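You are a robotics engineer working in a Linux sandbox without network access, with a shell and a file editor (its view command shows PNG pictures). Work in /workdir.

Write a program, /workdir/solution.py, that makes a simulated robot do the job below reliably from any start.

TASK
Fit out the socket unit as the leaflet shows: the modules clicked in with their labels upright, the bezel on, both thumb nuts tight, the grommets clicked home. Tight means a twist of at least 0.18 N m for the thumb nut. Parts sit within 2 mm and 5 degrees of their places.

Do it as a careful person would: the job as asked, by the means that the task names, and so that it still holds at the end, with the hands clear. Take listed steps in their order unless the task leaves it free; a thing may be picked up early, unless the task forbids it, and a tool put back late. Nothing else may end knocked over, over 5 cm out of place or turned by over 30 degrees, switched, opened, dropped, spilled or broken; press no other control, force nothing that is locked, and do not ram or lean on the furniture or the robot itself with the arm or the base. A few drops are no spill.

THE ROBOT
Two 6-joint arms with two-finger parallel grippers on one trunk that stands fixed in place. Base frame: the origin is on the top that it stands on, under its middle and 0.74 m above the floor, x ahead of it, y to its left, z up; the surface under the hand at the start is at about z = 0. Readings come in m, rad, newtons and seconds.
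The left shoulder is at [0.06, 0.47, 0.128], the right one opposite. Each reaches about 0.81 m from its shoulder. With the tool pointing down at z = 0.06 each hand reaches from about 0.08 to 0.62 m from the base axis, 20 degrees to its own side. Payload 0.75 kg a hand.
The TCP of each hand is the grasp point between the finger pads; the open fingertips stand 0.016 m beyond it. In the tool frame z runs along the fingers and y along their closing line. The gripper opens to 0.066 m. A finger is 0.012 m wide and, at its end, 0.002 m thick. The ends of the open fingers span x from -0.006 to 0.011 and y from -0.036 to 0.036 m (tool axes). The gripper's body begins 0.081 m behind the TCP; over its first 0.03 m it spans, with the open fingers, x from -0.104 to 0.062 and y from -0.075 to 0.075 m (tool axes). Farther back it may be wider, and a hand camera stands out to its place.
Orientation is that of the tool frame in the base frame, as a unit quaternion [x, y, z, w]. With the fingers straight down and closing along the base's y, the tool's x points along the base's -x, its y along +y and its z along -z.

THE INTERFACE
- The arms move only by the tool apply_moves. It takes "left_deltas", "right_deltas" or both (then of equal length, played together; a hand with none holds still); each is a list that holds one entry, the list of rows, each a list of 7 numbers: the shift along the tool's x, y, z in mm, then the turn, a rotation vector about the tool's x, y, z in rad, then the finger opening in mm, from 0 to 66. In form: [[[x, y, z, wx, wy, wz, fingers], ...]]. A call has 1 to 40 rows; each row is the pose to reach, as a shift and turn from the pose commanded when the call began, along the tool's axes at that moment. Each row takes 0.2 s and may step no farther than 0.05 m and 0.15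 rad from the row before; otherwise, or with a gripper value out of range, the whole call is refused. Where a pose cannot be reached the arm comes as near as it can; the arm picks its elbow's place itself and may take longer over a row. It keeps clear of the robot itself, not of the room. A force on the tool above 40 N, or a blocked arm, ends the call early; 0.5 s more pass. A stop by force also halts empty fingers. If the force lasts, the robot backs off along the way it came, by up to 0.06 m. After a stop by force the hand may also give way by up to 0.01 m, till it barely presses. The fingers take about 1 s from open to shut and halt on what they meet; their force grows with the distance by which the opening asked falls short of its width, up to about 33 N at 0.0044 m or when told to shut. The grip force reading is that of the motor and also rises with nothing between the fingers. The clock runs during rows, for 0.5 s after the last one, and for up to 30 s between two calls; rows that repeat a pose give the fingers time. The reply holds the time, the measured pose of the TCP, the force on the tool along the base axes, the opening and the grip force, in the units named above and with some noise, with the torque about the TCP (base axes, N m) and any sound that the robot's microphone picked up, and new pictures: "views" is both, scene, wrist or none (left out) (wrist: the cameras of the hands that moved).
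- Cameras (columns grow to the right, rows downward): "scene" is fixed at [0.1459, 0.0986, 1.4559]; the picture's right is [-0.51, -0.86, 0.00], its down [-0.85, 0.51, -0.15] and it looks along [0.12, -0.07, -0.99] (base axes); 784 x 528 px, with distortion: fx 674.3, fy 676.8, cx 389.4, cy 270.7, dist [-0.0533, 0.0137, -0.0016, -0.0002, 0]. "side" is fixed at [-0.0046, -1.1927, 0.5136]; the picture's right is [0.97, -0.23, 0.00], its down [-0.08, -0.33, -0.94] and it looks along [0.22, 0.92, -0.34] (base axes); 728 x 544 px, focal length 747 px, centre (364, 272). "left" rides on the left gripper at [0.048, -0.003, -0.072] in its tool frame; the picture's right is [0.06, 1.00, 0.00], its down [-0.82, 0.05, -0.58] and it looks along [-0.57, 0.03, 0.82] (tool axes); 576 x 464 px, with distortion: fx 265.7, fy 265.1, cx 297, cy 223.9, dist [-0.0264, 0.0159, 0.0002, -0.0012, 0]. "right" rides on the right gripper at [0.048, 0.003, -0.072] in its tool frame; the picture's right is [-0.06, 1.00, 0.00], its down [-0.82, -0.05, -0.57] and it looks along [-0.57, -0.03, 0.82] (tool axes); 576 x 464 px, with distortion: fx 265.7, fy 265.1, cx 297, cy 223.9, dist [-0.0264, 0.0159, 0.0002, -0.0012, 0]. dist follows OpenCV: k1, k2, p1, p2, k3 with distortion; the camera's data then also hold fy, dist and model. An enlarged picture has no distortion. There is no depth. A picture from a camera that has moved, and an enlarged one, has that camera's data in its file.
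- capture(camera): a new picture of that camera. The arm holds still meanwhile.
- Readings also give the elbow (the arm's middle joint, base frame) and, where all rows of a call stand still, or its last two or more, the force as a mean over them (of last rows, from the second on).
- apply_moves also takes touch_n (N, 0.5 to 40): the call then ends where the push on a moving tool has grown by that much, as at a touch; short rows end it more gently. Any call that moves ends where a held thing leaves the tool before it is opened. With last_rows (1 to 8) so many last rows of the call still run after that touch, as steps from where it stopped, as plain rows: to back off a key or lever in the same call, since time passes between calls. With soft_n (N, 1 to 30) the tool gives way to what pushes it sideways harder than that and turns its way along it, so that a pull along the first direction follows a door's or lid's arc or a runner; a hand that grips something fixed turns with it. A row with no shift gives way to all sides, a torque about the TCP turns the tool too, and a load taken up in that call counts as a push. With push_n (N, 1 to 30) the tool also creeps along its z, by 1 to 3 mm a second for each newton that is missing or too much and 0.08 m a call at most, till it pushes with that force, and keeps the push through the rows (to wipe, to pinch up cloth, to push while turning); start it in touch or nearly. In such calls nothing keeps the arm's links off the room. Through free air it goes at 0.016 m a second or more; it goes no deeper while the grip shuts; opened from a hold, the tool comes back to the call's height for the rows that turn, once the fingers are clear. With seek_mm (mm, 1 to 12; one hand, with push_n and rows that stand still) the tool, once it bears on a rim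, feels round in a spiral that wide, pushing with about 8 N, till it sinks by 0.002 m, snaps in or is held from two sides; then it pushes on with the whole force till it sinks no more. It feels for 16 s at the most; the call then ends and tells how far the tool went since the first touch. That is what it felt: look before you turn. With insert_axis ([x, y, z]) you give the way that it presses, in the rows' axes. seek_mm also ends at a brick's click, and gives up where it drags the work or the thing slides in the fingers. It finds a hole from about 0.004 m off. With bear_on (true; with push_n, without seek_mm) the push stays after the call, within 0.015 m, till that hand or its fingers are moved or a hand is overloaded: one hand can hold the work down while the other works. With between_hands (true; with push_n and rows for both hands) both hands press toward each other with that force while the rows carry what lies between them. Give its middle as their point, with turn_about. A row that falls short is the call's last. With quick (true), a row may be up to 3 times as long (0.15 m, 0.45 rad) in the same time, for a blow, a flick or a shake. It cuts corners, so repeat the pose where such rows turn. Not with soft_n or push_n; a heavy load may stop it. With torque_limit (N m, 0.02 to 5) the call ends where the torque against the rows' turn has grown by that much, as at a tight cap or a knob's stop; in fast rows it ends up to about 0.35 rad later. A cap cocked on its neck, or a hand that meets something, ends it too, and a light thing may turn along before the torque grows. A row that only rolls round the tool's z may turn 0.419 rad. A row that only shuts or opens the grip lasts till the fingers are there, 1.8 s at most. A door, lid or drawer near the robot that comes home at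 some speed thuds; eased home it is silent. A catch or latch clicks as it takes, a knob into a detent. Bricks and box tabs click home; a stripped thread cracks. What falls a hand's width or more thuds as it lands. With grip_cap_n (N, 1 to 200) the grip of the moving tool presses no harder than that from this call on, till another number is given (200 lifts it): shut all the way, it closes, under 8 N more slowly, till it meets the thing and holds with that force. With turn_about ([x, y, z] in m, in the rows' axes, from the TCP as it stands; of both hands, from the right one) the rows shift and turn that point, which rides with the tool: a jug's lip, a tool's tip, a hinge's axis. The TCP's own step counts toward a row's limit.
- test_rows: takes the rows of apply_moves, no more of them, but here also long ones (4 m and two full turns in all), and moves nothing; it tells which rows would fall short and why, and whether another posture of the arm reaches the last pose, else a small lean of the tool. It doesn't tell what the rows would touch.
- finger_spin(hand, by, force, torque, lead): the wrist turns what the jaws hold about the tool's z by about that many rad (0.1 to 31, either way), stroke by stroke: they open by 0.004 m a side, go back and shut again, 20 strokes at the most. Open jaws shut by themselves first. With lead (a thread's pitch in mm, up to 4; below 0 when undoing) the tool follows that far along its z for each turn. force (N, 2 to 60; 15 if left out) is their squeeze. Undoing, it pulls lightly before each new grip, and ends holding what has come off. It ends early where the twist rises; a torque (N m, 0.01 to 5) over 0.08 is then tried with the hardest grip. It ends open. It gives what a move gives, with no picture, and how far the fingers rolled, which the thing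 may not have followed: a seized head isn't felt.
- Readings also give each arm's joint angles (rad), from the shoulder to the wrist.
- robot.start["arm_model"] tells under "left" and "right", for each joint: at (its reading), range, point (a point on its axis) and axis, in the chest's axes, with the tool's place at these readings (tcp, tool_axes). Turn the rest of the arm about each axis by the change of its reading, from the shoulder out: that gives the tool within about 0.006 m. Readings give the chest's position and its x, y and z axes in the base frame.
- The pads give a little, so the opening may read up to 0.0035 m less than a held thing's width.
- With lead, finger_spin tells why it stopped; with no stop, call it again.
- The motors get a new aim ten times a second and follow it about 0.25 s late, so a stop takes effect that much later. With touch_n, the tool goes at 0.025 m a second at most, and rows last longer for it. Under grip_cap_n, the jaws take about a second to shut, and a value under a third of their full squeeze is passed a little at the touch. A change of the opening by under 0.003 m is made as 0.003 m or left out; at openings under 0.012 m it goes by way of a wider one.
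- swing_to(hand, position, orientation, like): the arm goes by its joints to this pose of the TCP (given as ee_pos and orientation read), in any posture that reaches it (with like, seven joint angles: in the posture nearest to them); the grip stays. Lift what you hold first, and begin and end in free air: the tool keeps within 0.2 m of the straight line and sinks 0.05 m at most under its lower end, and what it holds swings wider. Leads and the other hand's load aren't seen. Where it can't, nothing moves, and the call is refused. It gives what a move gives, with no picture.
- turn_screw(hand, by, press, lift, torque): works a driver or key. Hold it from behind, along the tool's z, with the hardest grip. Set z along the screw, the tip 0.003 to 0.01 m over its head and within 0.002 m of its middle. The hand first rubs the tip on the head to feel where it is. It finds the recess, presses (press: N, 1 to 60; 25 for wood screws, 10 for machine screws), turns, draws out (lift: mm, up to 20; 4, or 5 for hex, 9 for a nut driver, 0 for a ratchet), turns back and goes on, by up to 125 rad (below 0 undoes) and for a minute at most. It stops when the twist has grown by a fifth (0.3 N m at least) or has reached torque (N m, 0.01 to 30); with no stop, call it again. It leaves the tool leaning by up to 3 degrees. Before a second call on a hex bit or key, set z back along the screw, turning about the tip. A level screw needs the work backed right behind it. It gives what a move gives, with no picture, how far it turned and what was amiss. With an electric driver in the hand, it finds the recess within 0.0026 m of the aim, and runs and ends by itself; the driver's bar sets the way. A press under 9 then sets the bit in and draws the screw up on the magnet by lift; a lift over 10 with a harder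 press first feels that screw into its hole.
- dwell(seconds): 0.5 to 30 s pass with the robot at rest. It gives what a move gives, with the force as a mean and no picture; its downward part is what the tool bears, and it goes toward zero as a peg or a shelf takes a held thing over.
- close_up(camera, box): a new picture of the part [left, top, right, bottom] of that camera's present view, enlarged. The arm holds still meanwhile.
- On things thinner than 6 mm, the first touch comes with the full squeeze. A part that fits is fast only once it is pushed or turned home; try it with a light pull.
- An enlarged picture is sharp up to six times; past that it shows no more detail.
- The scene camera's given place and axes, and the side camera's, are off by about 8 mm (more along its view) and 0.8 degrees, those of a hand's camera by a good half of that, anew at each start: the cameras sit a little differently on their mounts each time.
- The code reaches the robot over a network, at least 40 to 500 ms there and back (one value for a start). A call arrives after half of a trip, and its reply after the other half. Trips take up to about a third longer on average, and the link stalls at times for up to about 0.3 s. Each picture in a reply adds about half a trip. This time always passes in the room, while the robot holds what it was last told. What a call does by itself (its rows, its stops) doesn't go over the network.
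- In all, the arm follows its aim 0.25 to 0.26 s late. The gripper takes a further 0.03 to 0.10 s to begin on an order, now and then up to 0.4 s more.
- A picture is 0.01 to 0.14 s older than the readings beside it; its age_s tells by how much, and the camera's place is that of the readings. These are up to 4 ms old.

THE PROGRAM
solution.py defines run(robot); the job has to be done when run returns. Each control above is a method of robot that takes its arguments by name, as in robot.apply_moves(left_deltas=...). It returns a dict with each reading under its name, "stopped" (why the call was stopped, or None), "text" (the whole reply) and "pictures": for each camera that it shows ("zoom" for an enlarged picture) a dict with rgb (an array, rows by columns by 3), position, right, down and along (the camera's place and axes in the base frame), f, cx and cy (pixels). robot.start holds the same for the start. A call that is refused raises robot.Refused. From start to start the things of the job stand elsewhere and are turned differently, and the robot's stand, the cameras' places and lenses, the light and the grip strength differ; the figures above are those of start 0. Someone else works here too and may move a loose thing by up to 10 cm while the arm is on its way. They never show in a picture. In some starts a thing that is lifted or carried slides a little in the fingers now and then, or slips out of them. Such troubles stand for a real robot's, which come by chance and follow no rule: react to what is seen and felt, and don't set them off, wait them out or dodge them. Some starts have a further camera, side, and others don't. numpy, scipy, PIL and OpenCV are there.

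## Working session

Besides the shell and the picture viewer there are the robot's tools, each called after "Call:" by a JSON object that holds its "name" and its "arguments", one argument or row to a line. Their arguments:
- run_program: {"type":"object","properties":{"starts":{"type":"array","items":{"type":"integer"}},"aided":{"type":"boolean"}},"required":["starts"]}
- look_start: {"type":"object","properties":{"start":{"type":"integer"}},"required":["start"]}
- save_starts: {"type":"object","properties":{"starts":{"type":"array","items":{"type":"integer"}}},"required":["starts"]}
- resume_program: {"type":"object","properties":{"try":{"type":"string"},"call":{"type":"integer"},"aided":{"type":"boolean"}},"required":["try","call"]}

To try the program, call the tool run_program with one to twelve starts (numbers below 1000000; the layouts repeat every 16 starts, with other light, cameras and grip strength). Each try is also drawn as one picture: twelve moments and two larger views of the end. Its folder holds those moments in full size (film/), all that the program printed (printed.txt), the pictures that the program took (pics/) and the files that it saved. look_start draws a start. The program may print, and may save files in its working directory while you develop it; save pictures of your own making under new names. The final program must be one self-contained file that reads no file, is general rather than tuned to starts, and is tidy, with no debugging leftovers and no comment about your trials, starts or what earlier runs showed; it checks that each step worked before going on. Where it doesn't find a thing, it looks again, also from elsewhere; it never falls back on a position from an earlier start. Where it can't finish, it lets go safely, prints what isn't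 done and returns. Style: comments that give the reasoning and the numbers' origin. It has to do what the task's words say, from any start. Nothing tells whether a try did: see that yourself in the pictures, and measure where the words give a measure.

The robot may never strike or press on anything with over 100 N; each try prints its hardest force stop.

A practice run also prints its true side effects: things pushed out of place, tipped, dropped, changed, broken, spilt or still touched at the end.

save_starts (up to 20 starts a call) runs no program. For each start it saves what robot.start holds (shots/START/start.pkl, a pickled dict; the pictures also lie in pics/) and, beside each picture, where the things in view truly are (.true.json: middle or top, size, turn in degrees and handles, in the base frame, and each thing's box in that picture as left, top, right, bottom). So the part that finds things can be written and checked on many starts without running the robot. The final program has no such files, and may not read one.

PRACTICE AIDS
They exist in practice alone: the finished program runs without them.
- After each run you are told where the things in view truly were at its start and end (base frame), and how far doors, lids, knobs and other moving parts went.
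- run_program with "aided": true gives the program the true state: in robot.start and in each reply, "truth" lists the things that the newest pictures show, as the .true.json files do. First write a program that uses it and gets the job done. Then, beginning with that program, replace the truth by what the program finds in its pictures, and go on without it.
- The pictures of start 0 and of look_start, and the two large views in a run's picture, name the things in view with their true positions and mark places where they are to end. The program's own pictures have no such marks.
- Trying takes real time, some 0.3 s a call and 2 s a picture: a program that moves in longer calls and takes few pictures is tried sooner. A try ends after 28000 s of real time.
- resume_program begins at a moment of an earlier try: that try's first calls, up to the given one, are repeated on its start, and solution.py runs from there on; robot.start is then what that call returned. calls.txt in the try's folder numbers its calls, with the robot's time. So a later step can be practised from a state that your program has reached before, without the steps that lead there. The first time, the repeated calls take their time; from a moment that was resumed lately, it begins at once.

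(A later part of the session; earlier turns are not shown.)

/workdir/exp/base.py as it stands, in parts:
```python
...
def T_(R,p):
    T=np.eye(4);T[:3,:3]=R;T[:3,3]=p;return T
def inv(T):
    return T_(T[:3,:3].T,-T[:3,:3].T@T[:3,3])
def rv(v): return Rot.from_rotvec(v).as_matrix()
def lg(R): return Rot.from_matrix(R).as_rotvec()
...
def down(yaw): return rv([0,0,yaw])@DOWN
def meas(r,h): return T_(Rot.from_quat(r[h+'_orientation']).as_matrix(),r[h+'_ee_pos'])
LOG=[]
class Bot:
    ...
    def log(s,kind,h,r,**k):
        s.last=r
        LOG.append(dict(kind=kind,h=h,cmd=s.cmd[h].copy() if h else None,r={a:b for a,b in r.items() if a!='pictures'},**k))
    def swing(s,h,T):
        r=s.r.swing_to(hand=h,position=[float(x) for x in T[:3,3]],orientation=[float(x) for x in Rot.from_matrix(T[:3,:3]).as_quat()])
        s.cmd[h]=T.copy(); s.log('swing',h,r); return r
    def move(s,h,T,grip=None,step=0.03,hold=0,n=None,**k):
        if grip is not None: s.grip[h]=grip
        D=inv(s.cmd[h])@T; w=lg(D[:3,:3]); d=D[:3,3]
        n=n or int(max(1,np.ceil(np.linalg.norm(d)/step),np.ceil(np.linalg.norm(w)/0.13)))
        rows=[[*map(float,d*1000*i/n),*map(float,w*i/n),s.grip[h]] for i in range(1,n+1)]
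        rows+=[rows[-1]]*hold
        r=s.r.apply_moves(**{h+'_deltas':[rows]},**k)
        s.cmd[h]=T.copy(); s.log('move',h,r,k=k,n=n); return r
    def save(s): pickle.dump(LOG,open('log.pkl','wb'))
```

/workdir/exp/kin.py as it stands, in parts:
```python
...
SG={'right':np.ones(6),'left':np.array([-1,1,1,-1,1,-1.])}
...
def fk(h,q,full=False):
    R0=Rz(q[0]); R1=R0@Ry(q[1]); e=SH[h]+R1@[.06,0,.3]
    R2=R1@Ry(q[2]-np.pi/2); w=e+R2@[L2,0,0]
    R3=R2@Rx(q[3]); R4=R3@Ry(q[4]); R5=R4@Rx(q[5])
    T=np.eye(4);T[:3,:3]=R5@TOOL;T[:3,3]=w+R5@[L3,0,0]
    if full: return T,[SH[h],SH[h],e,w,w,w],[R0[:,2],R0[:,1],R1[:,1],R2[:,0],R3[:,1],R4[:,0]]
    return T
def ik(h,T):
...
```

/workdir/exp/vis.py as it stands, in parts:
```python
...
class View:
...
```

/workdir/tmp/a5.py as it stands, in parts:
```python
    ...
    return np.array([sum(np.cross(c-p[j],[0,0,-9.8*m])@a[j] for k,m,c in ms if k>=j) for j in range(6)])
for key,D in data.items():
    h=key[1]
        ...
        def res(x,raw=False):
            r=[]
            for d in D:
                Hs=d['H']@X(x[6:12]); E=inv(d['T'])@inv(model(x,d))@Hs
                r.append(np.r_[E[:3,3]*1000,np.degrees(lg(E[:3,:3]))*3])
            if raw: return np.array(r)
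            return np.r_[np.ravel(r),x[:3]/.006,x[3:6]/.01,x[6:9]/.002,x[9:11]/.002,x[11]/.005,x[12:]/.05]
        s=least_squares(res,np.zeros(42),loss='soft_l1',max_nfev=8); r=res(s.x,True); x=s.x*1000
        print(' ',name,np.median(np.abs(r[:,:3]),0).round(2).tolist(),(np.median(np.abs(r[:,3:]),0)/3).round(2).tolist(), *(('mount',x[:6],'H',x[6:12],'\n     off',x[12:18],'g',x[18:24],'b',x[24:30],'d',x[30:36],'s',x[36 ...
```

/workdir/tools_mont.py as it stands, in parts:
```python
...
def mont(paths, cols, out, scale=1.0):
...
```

```bash
cd /workdir; python3 - <<'E'
s=open('tmp/a5.py').read()
s=s.replace("s=least_squares(res,np.zeros(42),loss='soft_l1',max_nfev=8); r=res(s.x,True); x=s.x*1000","x=gn(res,42); r=res(x,True); x=x*1000")
s=s.replace("for key,D in","""def gn(res,n):
    x=np.zeros(n)
    for it in range(6):
        r=res(x)
        if it in(0,2): J=np.stack([(res(x+e)-r)/1e-5 for e in np.eye(n)*1e-5],1)
        w=1/np.sqrt(1+(r/2)**2) if it>1 else np.ones(len(r))
        x=x-np.linalg.solve(J.T@(J*w[:,None]),J.T@(w*r))
    return x
for key,D in""",1)
s=s.replace("x[12:]/.05]","x[12:]/.03]").replace("if use in('o','og','ogbds')","if use in('og','ogb','ogbds')")
open('tmp/a5.py','w').write(s)
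E
time timeout 280 python3 tmp/a5.py
```

```text
(3, 'right') mount spread [0. 0. 0.] fit 0.65
  none [1.39, 0.79, 1.43] [0.18, 0.12, 0.15]
  off [0.19, 0.16, 0.25] [0.15, 0.15, 0.05]
  off+grav [0.17, 0.17, 0.26] [0.14, 0.12, 0.04] mount [-0.9  2.5  3.4 -1.6  1.5 -3.8] H [-0.7  1.5  0.8  1.1 -1.   2.7] 
     off [  9.2 -10.6  -0.3   2.5 -33.7 -46.2] g [ 0.   0.8  2.2 -0.8 -6.  -1.2] b [0. 0. 0. 0. 0. 0.] d [0. 0. 0. 0. 0. 0.] s [0. 0. 0. 0. 0. 0.]
  off+grav+sgn [0.17, 0.18, 0.26] [0.14, 0.11, 0.04] mount [-0.9  2.5  3.4 -1.6  1.5 -3.8] H [-0.6  1.5  0.8  1.1 -1.   2.8] 
     off [  9.1  -5.5  -0.5   2.5 -33.5 -46.4] g [ 0.   0.9  2.4  1.9 -5.  -0.1] b [ 0.  -5.5 -0.5 -0.4 -0.1 -0.7] d [0. 0. 0. 0. 0. 0.] s [0. 0. 0. 0. 0. 0.]
  off+grav+dir [0.21, 0.15, 0.23] [0.14, 0.09, 0.05]
  off+grav+scale [0.17, 0.16, 0.23] [0.15, 0.11, 0.07]
  ogbds [0.21, 0.23, 0.21] [0.14, 0.1, 0.05] mount [-0.9  2.3  3.8 -1.7  1.5 -3.8] H [-0.2  1.3  0.8  1.  -0.9  2.8] 
     off [  4.3  -7.9   1.7   2.6 -32.4 -46.2] g [ 0.   1.5  1.6  3.5 -3.3  0. ] b [ 0.  -7.9  1.7 -0.5  0.  -0.4] d [-0.1  0.2 -0.1 -0.2 -0.  -0.8] s [ 3.8 -3.1 -0.1  2.3 -0.4  0.6]
(3, 'left') mount spread [0. 0. 0.] fit 0.67
  none [1.19, 1.15, 1.95] [0.23, 0.28, 0.2]
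  off [0.14, 0.17, 0.19] [0.27, 0.13, 0.06]
  off+grav [0.14, 0.19, 0.22] [0.25, 0.13, 0.06] mount [ 0.5 -1.7 -2.8 -6.3 -3.7 -5. ] H [2.9 0.1 1.5 8.2 2.4 0.7] 
     off [ 20.8  -5.5   9.4 -56.6  15.5 -16.8] g [  0.   -0.2  -4.1  -4.5   1.4 -14.8] b [0. 0. 0. 0. 0. 0.] d [0. 0. 0. 0. 0. 0.] s [0. 0. 0. 0. 0. 0.]
  off+grav+sgn [0.19, 0.18, 0.22] [0.23, 0.13, 0.06] mount [ 0.4 -1.9 -2.7 -6.3 -3.7 -5. ] H [ 2.8 -0.   1.6  8.2  2.4  0.9] 
     off [ 20.8  -3.7   4.7 -56.7  15.8 -17.1] g [ 0.  -0.1 -3.8 -0.   3.4 -0.3] b [ 0.  -3.7  4.7 -0.6 -0.5 -4.7] d [0. 0. 0. 0. 0. 0.] s [0. 0. 0. 0. 0. 0.]
  off+grav+dir [0.13, 0.19, 0.26] [0.26, 0.13, 0.07]
  off+grav+scale [0.16, 0.16, 0.28] [0.24, 0.12, 0.06]
  ogbds [0.25, 0.24, 0.27] [0.25, 0.12, 0.05] mount [ 0.4 -2.1 -2.5 -5.7 -3.7 -4.9] H [ 2.3 -0.1  1.8  7.4  2.5  1. ] 
     off [ 23.5  -9.9  12.4 -57.5  23.1 -16.7] g [  0.    2.1  -6.9 -11.4   2.9  -0.1] b [ 0.  -9.9 12.4 -0.6 -1.  -4.5] d [ 0.1 -0.1 -0.3 -0.3 -0.2 -0.1] s [  1.5 -11.   -2.3  -6.7  -4.3   0.2]
(9, 'right') mount spread [0. 0. 0.] fit 0.73
  none [1.95, 1.14, 1.67] [0.4, 0.2, 0.26]
  off [0.15, 0.17, 0.23] [0.23, 0.13, 0.05]
  off+grav [0.13, 0.17, 0.23] [0.25, 0.09, 0.06] mount [-2.7  3.1 -6.9 -9.7 -6.9 -4.6] H [ 1.5 -3.8  0.2 -1.1  0.8 -6.7] 
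     off [-9.3  4.4  8.  -8.3 45.4 -2.7] g [  0.    0.1   0.2  -4.1 -10.4  -6. ] b [0. 0. 0. 0. 0. 0.] d [0. 0. 0. 0. 0. 0.] s [0. 0. 0. 0. 0. 0.]
  off+grav+sgn [0.15, 0.18, 0.23] [0.25, 0.09, 0.05] mount [-2.7  3.1 -6.8 -9.8 -6.8 -4.6] H [ 1.6 -3.8  0.1 -1.2  0.9 -6.6] 
     off [-9.4  2.1  5.2 -8.3 45.1 -2.9] g [  0.    0.1  -0.3  -3.2 -11.   -0.1] b [ 0.   2.1  5.2 -0.   0.2 -2.5] d [0. 0. 0. 0. 0. 0.] s [0. 0. 0. 0. 0. 0.]
  off+grav+dir [0.16, 0.17, 0.21] [0.24, 0.09, 0.06]
  off+grav+scale [0.14, 0.16, 0.2] [0.24, 0.09, 0.05]
  ogbds [0.12, 0.19, 0.19] [0.24, 0.08, 0.03] mount [ -2.7   3.6  -7.6 -10.3  -6.5  -4.4] H [ 1.1 -3.4 -0.5 -1.   1.  -7.1] 
     off [-3.   8.8 -0.9 -8.4 27.1 -2.7] g [ 0.  -2.1  3.4 -1.3  0.9 -0. ] b [ 0.   8.8 -0.9  0.5 -0.3 -3.1] d [ 0.1 -0.1 -0.1  0.3 -0.1  0. ] s [-5.4  9.9  0.6  2.1  8.3  0.2]
(9, 'left') mount spread [0. 0. 0.] fit 0.66
  none [1.56, 1.84, 2.4] [0.24, 0.31, 0.43]
  off [0.19, 0.2, 0.32] [0.14, 0.11, 0.05]
  off+grav [0.21, 0.21, 0.32] [0.15, 0.12, 0.05] mount [ 2.1 -2.3  1.4 -8.  -1.1  3.1] H [-1.7  0.   1.7  4.3  1.6 -0.7] 
     off [-18.7   6.1 -16.1  54.   -2.1  35.7] g [ 0.  -0.5  1.6 -3.1 -1.5 -3. ] b [0. 0. 0. 0. 0. 0.] d [0. 0. 0. 0. 0. 0.] s [0. 0. 0. 0. 0. 0.]
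  off+grav+sgn [0.23, 0.21, 0.32] [0.15, 0.12, 0.05] mount [ 2.1 -2.3  1.3 -8.  -1.1  3.1] H [-1.5  0.   1.6  4.3  1.6 -0.7] 
     off [-18.7   3.5  -9.8  54.   -2.   35.7] g [ 0.  -0.5  2.3 -3.  -4.3 -0.1] b [ 0.   3.5 -9.8 -0.1  0.4 -2. ] d [0. 0. 0. 0. 0. 0.] s [0. 0. 0. 0. 0. 0.]
  off+grav+dir [0.23, 0.19, 0.31] [0.16, 0.12, 0.05]
  off+grav+scale [0.2, 0.21, 0.32] [0.16, 0.12, 0.05]
  ogbds [0.23, 0.22, 0.34] [0.17, 0.12, 0.04] mount [ 2.1 -3.   2.5 -7.8 -1.   3.2] H [-2.  -0.1  1.6  4.1  1.5 -0.7] 
     off [-10.4   0.9 -10.3  53.8   2.   35.5] g [ 0.  -0.3  1.6 -3.7 -5.4 -0.1] b [  0.    0.9 -10.3  -0.3   0.3  -1.8] d [-0.  -0.2 -0.1  0.2 -0.1  0.6] s [ 6.9  3.   2.7 -1.  -0.6 -0.5]
real	0m10.731s
user	0m10.864s
sys	0m0.052s
```

```bash
cd /workdir; python3 - <<'E'
import sys,pickle,json,glob; sys.path.insert(0,'exp')
from vis import *; from kin import *
np.set_printoptions(precision=5,suppress=True,linewidth=220)
for h in('left','right'):
    A=[];B=[];C=[]
    for s in range(16):
        st=pickle.load(open(f'shots/{s}/start.pkl','rb')); am=st['arm_model'][h]
        V=View(st['pictures'][h]).T
        M2=T_(np.array(am['tool_axes']).T,np.array(am['tcp'])+[0,0,.128])
        for L,M in((A,meas(st,h)),(B,M2),(C,fk(h,np.delete(am['at'],2)*SG[h]))):
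            T=inv(M)@V; L.append(np.r_[T[:3,3],lg(T[:3,:3])])
    for L in (A,B,C): print(h,np.mean(L,0),np.std(L,0))
seen={}
for f in glob.glob('shots/*/pics/*.true.json')+glob.glob('runs/*/pics/*.true.json'):
    for t in json.load(open(f))['things']:
        if t['name'] not in seen or 'cart' in t['name'] or 'leaf' in t['name']: print(t) if ('cart' in t['name'] or 'leaf' in t['name']) else None
        seen[t['name']]=1
L=pickle.load(open('runs/004_start3/log.pkl','rb'))+pickle.load(open('runs/004_start9/log.pkl','rb'))
S={}
for e in L:
    tr=e['r'].get('truth'); 
    if tr:
        for t in (tr if isinstance(tr,list) else tr['things']): S[t['name'],tuple(t['centre'])]=t
for k,t in S.items():
    if k[0] not in seen or 'cart' in k[0] or 'leaf' in k[0]: print(t)
print(type(tr))
E
cat > exp/guard.py <<'E'
import threading, os, sys, time
def watchdog(sec):
    def f():
        time.sleep(sec) if False else threading.Event().wait(sec)
        print('WATCHDOG',flush=True); os._exit(3)
    threading.Thread(target=f,daemon=True).start()
E
cat exp/guard.py exp/base.py exp/kin.py - > solution.py <<'E'
def run(robot):
    watchdog(400)
    b=Bot(robot); t0=time.time()
    rng=np.random.default_rng(1)
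    def shot(h,tag,X=None,w=60):
        r=robot.capture(camera=h); p=r['pictures'][h]; LOG.append(dict(kind='cap',h=h,tag=tag,pic=p,r={k:v for k,v in b.last.items() if k!='pictures'}))
        if X is not None:
            d=np.array(X)-p['position']; z=d@p['along']; u,v=p['cx']+p['f']*(d@p['right'])/z,p['cy']+p['f']*(d@p['down'])/z
            u=np.clip(u,w*1.24,575-w*1.24);v=np.clip(v,w,463-w)
            r=robot.close_up(camera=h,box=[int(u-w*1.24),int(v-w),int(u+w*1.24),int(v+w)]); LOG.append(dict(kind='zoom',h=h,tag=tag,pic=r['pictures']['zoom']))
    for h,sg in (('left',1),('right',-1)):
        r=b.swing(h,T_(down(0),[0.3,sg*0.42,0.25]))
    c=np.array([.232,-.009,.045])
    tg={'right':[('green',[.194,-.255,.011]),('blue',[.322,-.213,.011]),('nut',[.313,-.283,.007]),('bezel',[.419,.064,.02])],
        'left':[('mains',[.144,.283,.02]),('switch',[.401,.336,.02]),('video',[.282,.191,.011]),('grommet',[.311,.358,.014])]}
    for h,sg in (('right',-1),('left',1)):
        for tag,X,N in [('H',c,9)]+[(a,np.array(x),6) for a,x in tg[h]]:
            n=0
            for attempt in range(3000):
                if n>=N: break
                yaw=rng.uniform(-np.pi,np.pi) if tag in('H','bezel') else n*2*np.pi/N+rng.normal(0,0.2+attempt*.003)
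                R=rv(np.r_[rng.normal(0,0.25,2),0])@down(yaw) if tag in('H','bezel') else down(yaw)@rv([0,-rng.uniform(0,.6),0])
                d=rng.uniform(0.17,0.34) if tag in('H','bezel') else rng.uniform(.15,.22)
                p=X-R@[-0.33,0,0.94]*d-R@[0.048,0,-0.072]
                T=T_(R,p)
                with np.errstate(all='ignore'): q=ik(h,T)
                if not np.all(np.isfinite(q)) or q[2]<0.45 or q[2]>2.7 or q[4]>2.1 or abs(q[5])>2.8 or abs(q[3])>1.2 or p[2]<0.09 or abs(q[0])>1.7: continue
                pts=np.array([p+R@v for v in ([0,0,0],[-0.13,0,-0.1],[0.06,0,-0.1],[0,0.08,-0.1],[0,-0.08,-0.1],[0,0,-0.22])])
                if np.hypot(pts[:,0],pts[:,1]).min()<0.08 or pts[:,2].min()<0.09 or pts[:,0].max()>.55 or pts[:,1].max()>.55: continue
                try: r=b.swing(h,T)
                except robot.Refused as e: print(e); continue
                if r['stopped']: print(tag,r['stopped'])
                robot.dwell(seconds=.5)
                shot(h,tag,None if tag in('H','bezel') else X); n+=1
        r=b.swing(h,T_(down(0),[0.3,sg*0.3,0.2]))
        for g in (66,45,28,15,0):
            r=b.move(h,b.cmd[h],grip=g,hold=4); print(g,r[h+'_gripper_width'],r[h+'_grasp_force']); shot(h,'finger',b.cmd[h][:3,3],110)
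        if h=='right':
            for yaw in (0,np.pi/2):
                r=b.swing(h,T_(down(yaw),[0.33,sg*0.3,0.2])); b.move(h,b.cmd[h],grip=66,hold=4)
                p=robot.start['pictures']['side']; d=np.array([.33,-.3,.29])-p['position']; z=d@p['along']; u,v=p['cx']+p['f']*(d@p['right'])/z,p['cy']+p['f']*(d@p['down'])/z
                r=robot.close_up(camera='side',box=[int(u-150),int(max(v-115,0)),int(u+150),int(v+115)]); LOG.append(dict(kind='side',h=h,tag='side',pic=r['pictures']['zoom'],r={k:v for k,v in b.last.items() if k!='pictures'}))
        r=b.swing(h,T_(down(0),[0.3,sg*0.42,0.25]))
    b.save(); print('wall',time.time()-t0)
E
```

```text
left [ 0.04746 -0.0029  -0.0715  -0.49027 -0.46135  1.45947] [0.00023 0.0002  0.00015 0.00132 0.00098 0.00127]
left [ 0.04753 -0.0028  -0.07149 -0.48979 -0.46166  1.45955] [0.00021 0.00017 0.00011 0.00081 0.00075 0.00103]
left [ 0.04779 -0.00253 -0.07186 -0.49051 -0.46208  1.45863] [0.00023 0.00017 0.00015 0.00082 0.00075 0.00103]
right [ 0.04742  0.00301 -0.07161 -0.4682  -0.49811  1.57496] [0.0005  0.00054 0.00012 0.0012  0.00077 0.00127]
right [ 0.04736  0.00306 -0.07165 -0.46868 -0.4981   1.57439] [0.00044 0.00049 0.00009 0.00076 0.00076 0.001  ]
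right [ 0.04762  0.00279 -0.072   -0.4692  -0.49894  1.57504] [0.00045 0.00049 0.00015 0.00079 0.00076 0.00102]
{'name': 'leaflet', 'centre': [0.663, 0.098, 0.133], 'size': [0.42, 0.193, 0.265], 'yaw': -94.0, 'tilt': 0, 'foot_top_z': [0.0, 0.265], 'box': [535, 86, 728, 364]}
{'name': 'leaflet', 'centre': [0.663, 0.098, 0.133], 'size': [0.42, 0.193, 0.265], 'yaw': -94.0, 'tilt': 0, 'foot_top_z': [0.0, 0.265], 'box': [213, 399, 459, 546]}
{'name': 'leaflet', 'centre': [0.663, 0.098, 0.133], 'size': [0.42, 0.193, 0.265], 'yaw': -94.0, 'tilt': 0, 'foot_top_z': [0.0, 0.265], 'box': [282, 259, 590, 471]}
{'name': 'leaflet', 'centre': [0.663, 0.098, 0.133], 'size': [0.42, 0.193, 0.265], 'yaw': -94.0, 'tilt': 0, 'foot_top_z': [0.0, 0.265], 'box': [56, 242, 346, 469]}
{'name': 'module carton', 'centre': [0.675, 0.33, 0.055], 'size': [0.26, 0.2, 0.11], 'yaw': -93.0, 'tilt': 0, 'foot_top_z': [0.0, 0.11], 'box': [451, 152, 560, 233]}
{'name': 'module carton', 'centre': [0.675, 0.33, 0.055], 'size': [0.26, 0.2, 0.11], 'yaw': -93.0, 'tilt': 0, 'foot_top_z': [0.0, 0.11], 'box': [86, 107, 249, 254]}
{'name': 'module carton', 'centre': [0.675, 0.33, 0.055], 'size': [0.26, 0.2, 0.11], 'yaw': -93.0, 'tilt': 0, 'foot_top_z': [0.0, 0.11]}
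{'name': 'module carton', 'centre': [0.675, 0.33, 0.055], 'size': [0.26, 0.2, 0.11], 'yaw': -93.0, 'tilt': 0, 'foot_top_z': [0.0, 0.11], 'box': [10, 232, 284, 393]}
{'name': 'trunking carton', 'centre': [0.67, -0.43, 0.055], 'size': [0.26, 0.2, 0.11], 'yaw': -88.0, 'tilt': 0, 'foot_top_z': [0.0, 0.11]}
{'name': 'module carton', 'centre': [0.675, 0.43, 0.055], 'size': [0.26, 0.2, 0.11], 'yaw': -93.0, 'tilt': 0, 'foot_top_z': [0.0, 0.11]}
<class 'list'>
```

Call:
{"name": "run_program", "arguments": {
  "starts": [9]
}}

```text
start 9: the program ran to its end; ended at 275 s after 282 calls; force stops 0; side effects: none; picture: runs/005_start9/film.png
truly, at the start (base frame, m): socket unit housing middle [0.232, -0.009, 0.033], turned -85.0 degrees; bezel middle [0.419, 0.064, 0.019], turned -95.0 degrees; mains socket module middle [0.144, 0.283, 0.02], turned 150.0 degrees; mains socket module middle [0.093, 0.117, 0.02], turned 50.0 degrees; switch module middle [0.401, 0.336, 0.02], turned -158.0 degrees; charging module middle [0.194, -0.255, 0.011], turned -8.0 degrees; laptop module middle [0.166, -0.353, 0.011], turned -12.0 degrees; video module middle [0.282, 0.191, 0.011], turned -44.0 degrees; network module middle [0.322, -0.213, 0.011], turned -137.0 degrees; network module middle [0.3, -0.38, 0.011], turned -101.0 degrees; audio module middle [0.461, -0.126, 0.011], turned -52.0 degrees; thumb nut middle [0.387, -0.147, 0.007], turned 77.0 degrees; cable grommet middle [0.394, 0.432, 0.014], turned 56.0 degrees; thumb nut middle [0.313, -0.283, 0.007], turned 155.0 degrees; cable grommet middle [0.311, 0.358, 0.014], turned -151.0 degrees; bezel rest middle [0.419, 0.064, 0.007], turned -95.0 degrees
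truly, at the end (base frame, m): socket unit housing middle [0.232, -0.009, 0.033], turned -85.0 degrees; bezel middle [0.419, 0.064, 0.019], turned -95.0 degrees; mains socket module middle [0.144, 0.283, 0.02], turned 150.0 degrees; mains socket module middle [0.093, 0.117, 0.02], turned 50.0 degrees; switch module middle [0.401, 0.336, 0.02], turned -158.0 degrees; charging module middle [0.194, -0.255, 0.011], turned -8.0 degrees; laptop module middle [0.166, -0.353, 0.011], turned -12.0 degrees; video module middle [0.282, 0.191, 0.011], turned -44.0 degrees; network module middle [0.322, -0.213, 0.011], turned -137.0 degrees; network module middle [0.3, -0.38, 0.011], turned -101.0 degrees; audio module middle [0.461, -0.126, 0.011], turned -52.0 degrees; thumb nut middle [0.387, -0.147, 0.007], turned 77.0 degrees; cable grommet middle [0.394, 0.432, 0.014], turned 56.0 degrees; thumb nut middle [0.313, -0.283, 0.007], turned 155.0 degrees; cable grommet middle [0.311, 0.358, 0.014], turned -151.0 degrees; trunking carton middle [0.67, -0.43, 0.055], turned -88.0 degrees
66 0.066 0.1
45 0.0448 0.0
28 0.028 0.1
15 0.0152 0.1
0 0.0 26.0
66 0.066 0.0
45 0.0448 0.1
28 0.028 0.1
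15 0.0152 0.0
0 0.0 26.5
wall 118.9605975151062
```

```bash
cd /workdir; cat > tmp/a6.py <<'E'
import sys,pickle; sys.path.insert(0,'exp'); sys.path.insert(0,'.')
from kin import *; from vis import *; from tools_mont import mont
L=pickle.load(open('runs/005_start9/log.pkl','rb'))
def g(p,ga=.75): return (255*(p['rgb'][...,::-1]/255.)**ga).astype('u1')
Z=lambda t:[g(e['pic']) for e in L if e.get('tag')==t and e['kind']=='zoom']
c=lambda i:i[40:420,70:510]
mont([c(i) for i in Z('green')[::2]+Z('blue')[::2]+Z('video')[::2]+Z('nut')[:3]+Z('mains')[::2]+Z('switch')[::2]+Z('grommet')[:2]],5,'tmp/m1.png',.8)
mont([g(e['pic'],.6) for e in L if e.get('tag')=='side']+[g(e['pic'],.6) for e in L if e.get('tag')=='finger' and e['h']=='right' and e['kind']=='cap'][::4],2,'tmp/m2.png',1)
E
python3 tmp/a6.py
```

```text
(no output)
```

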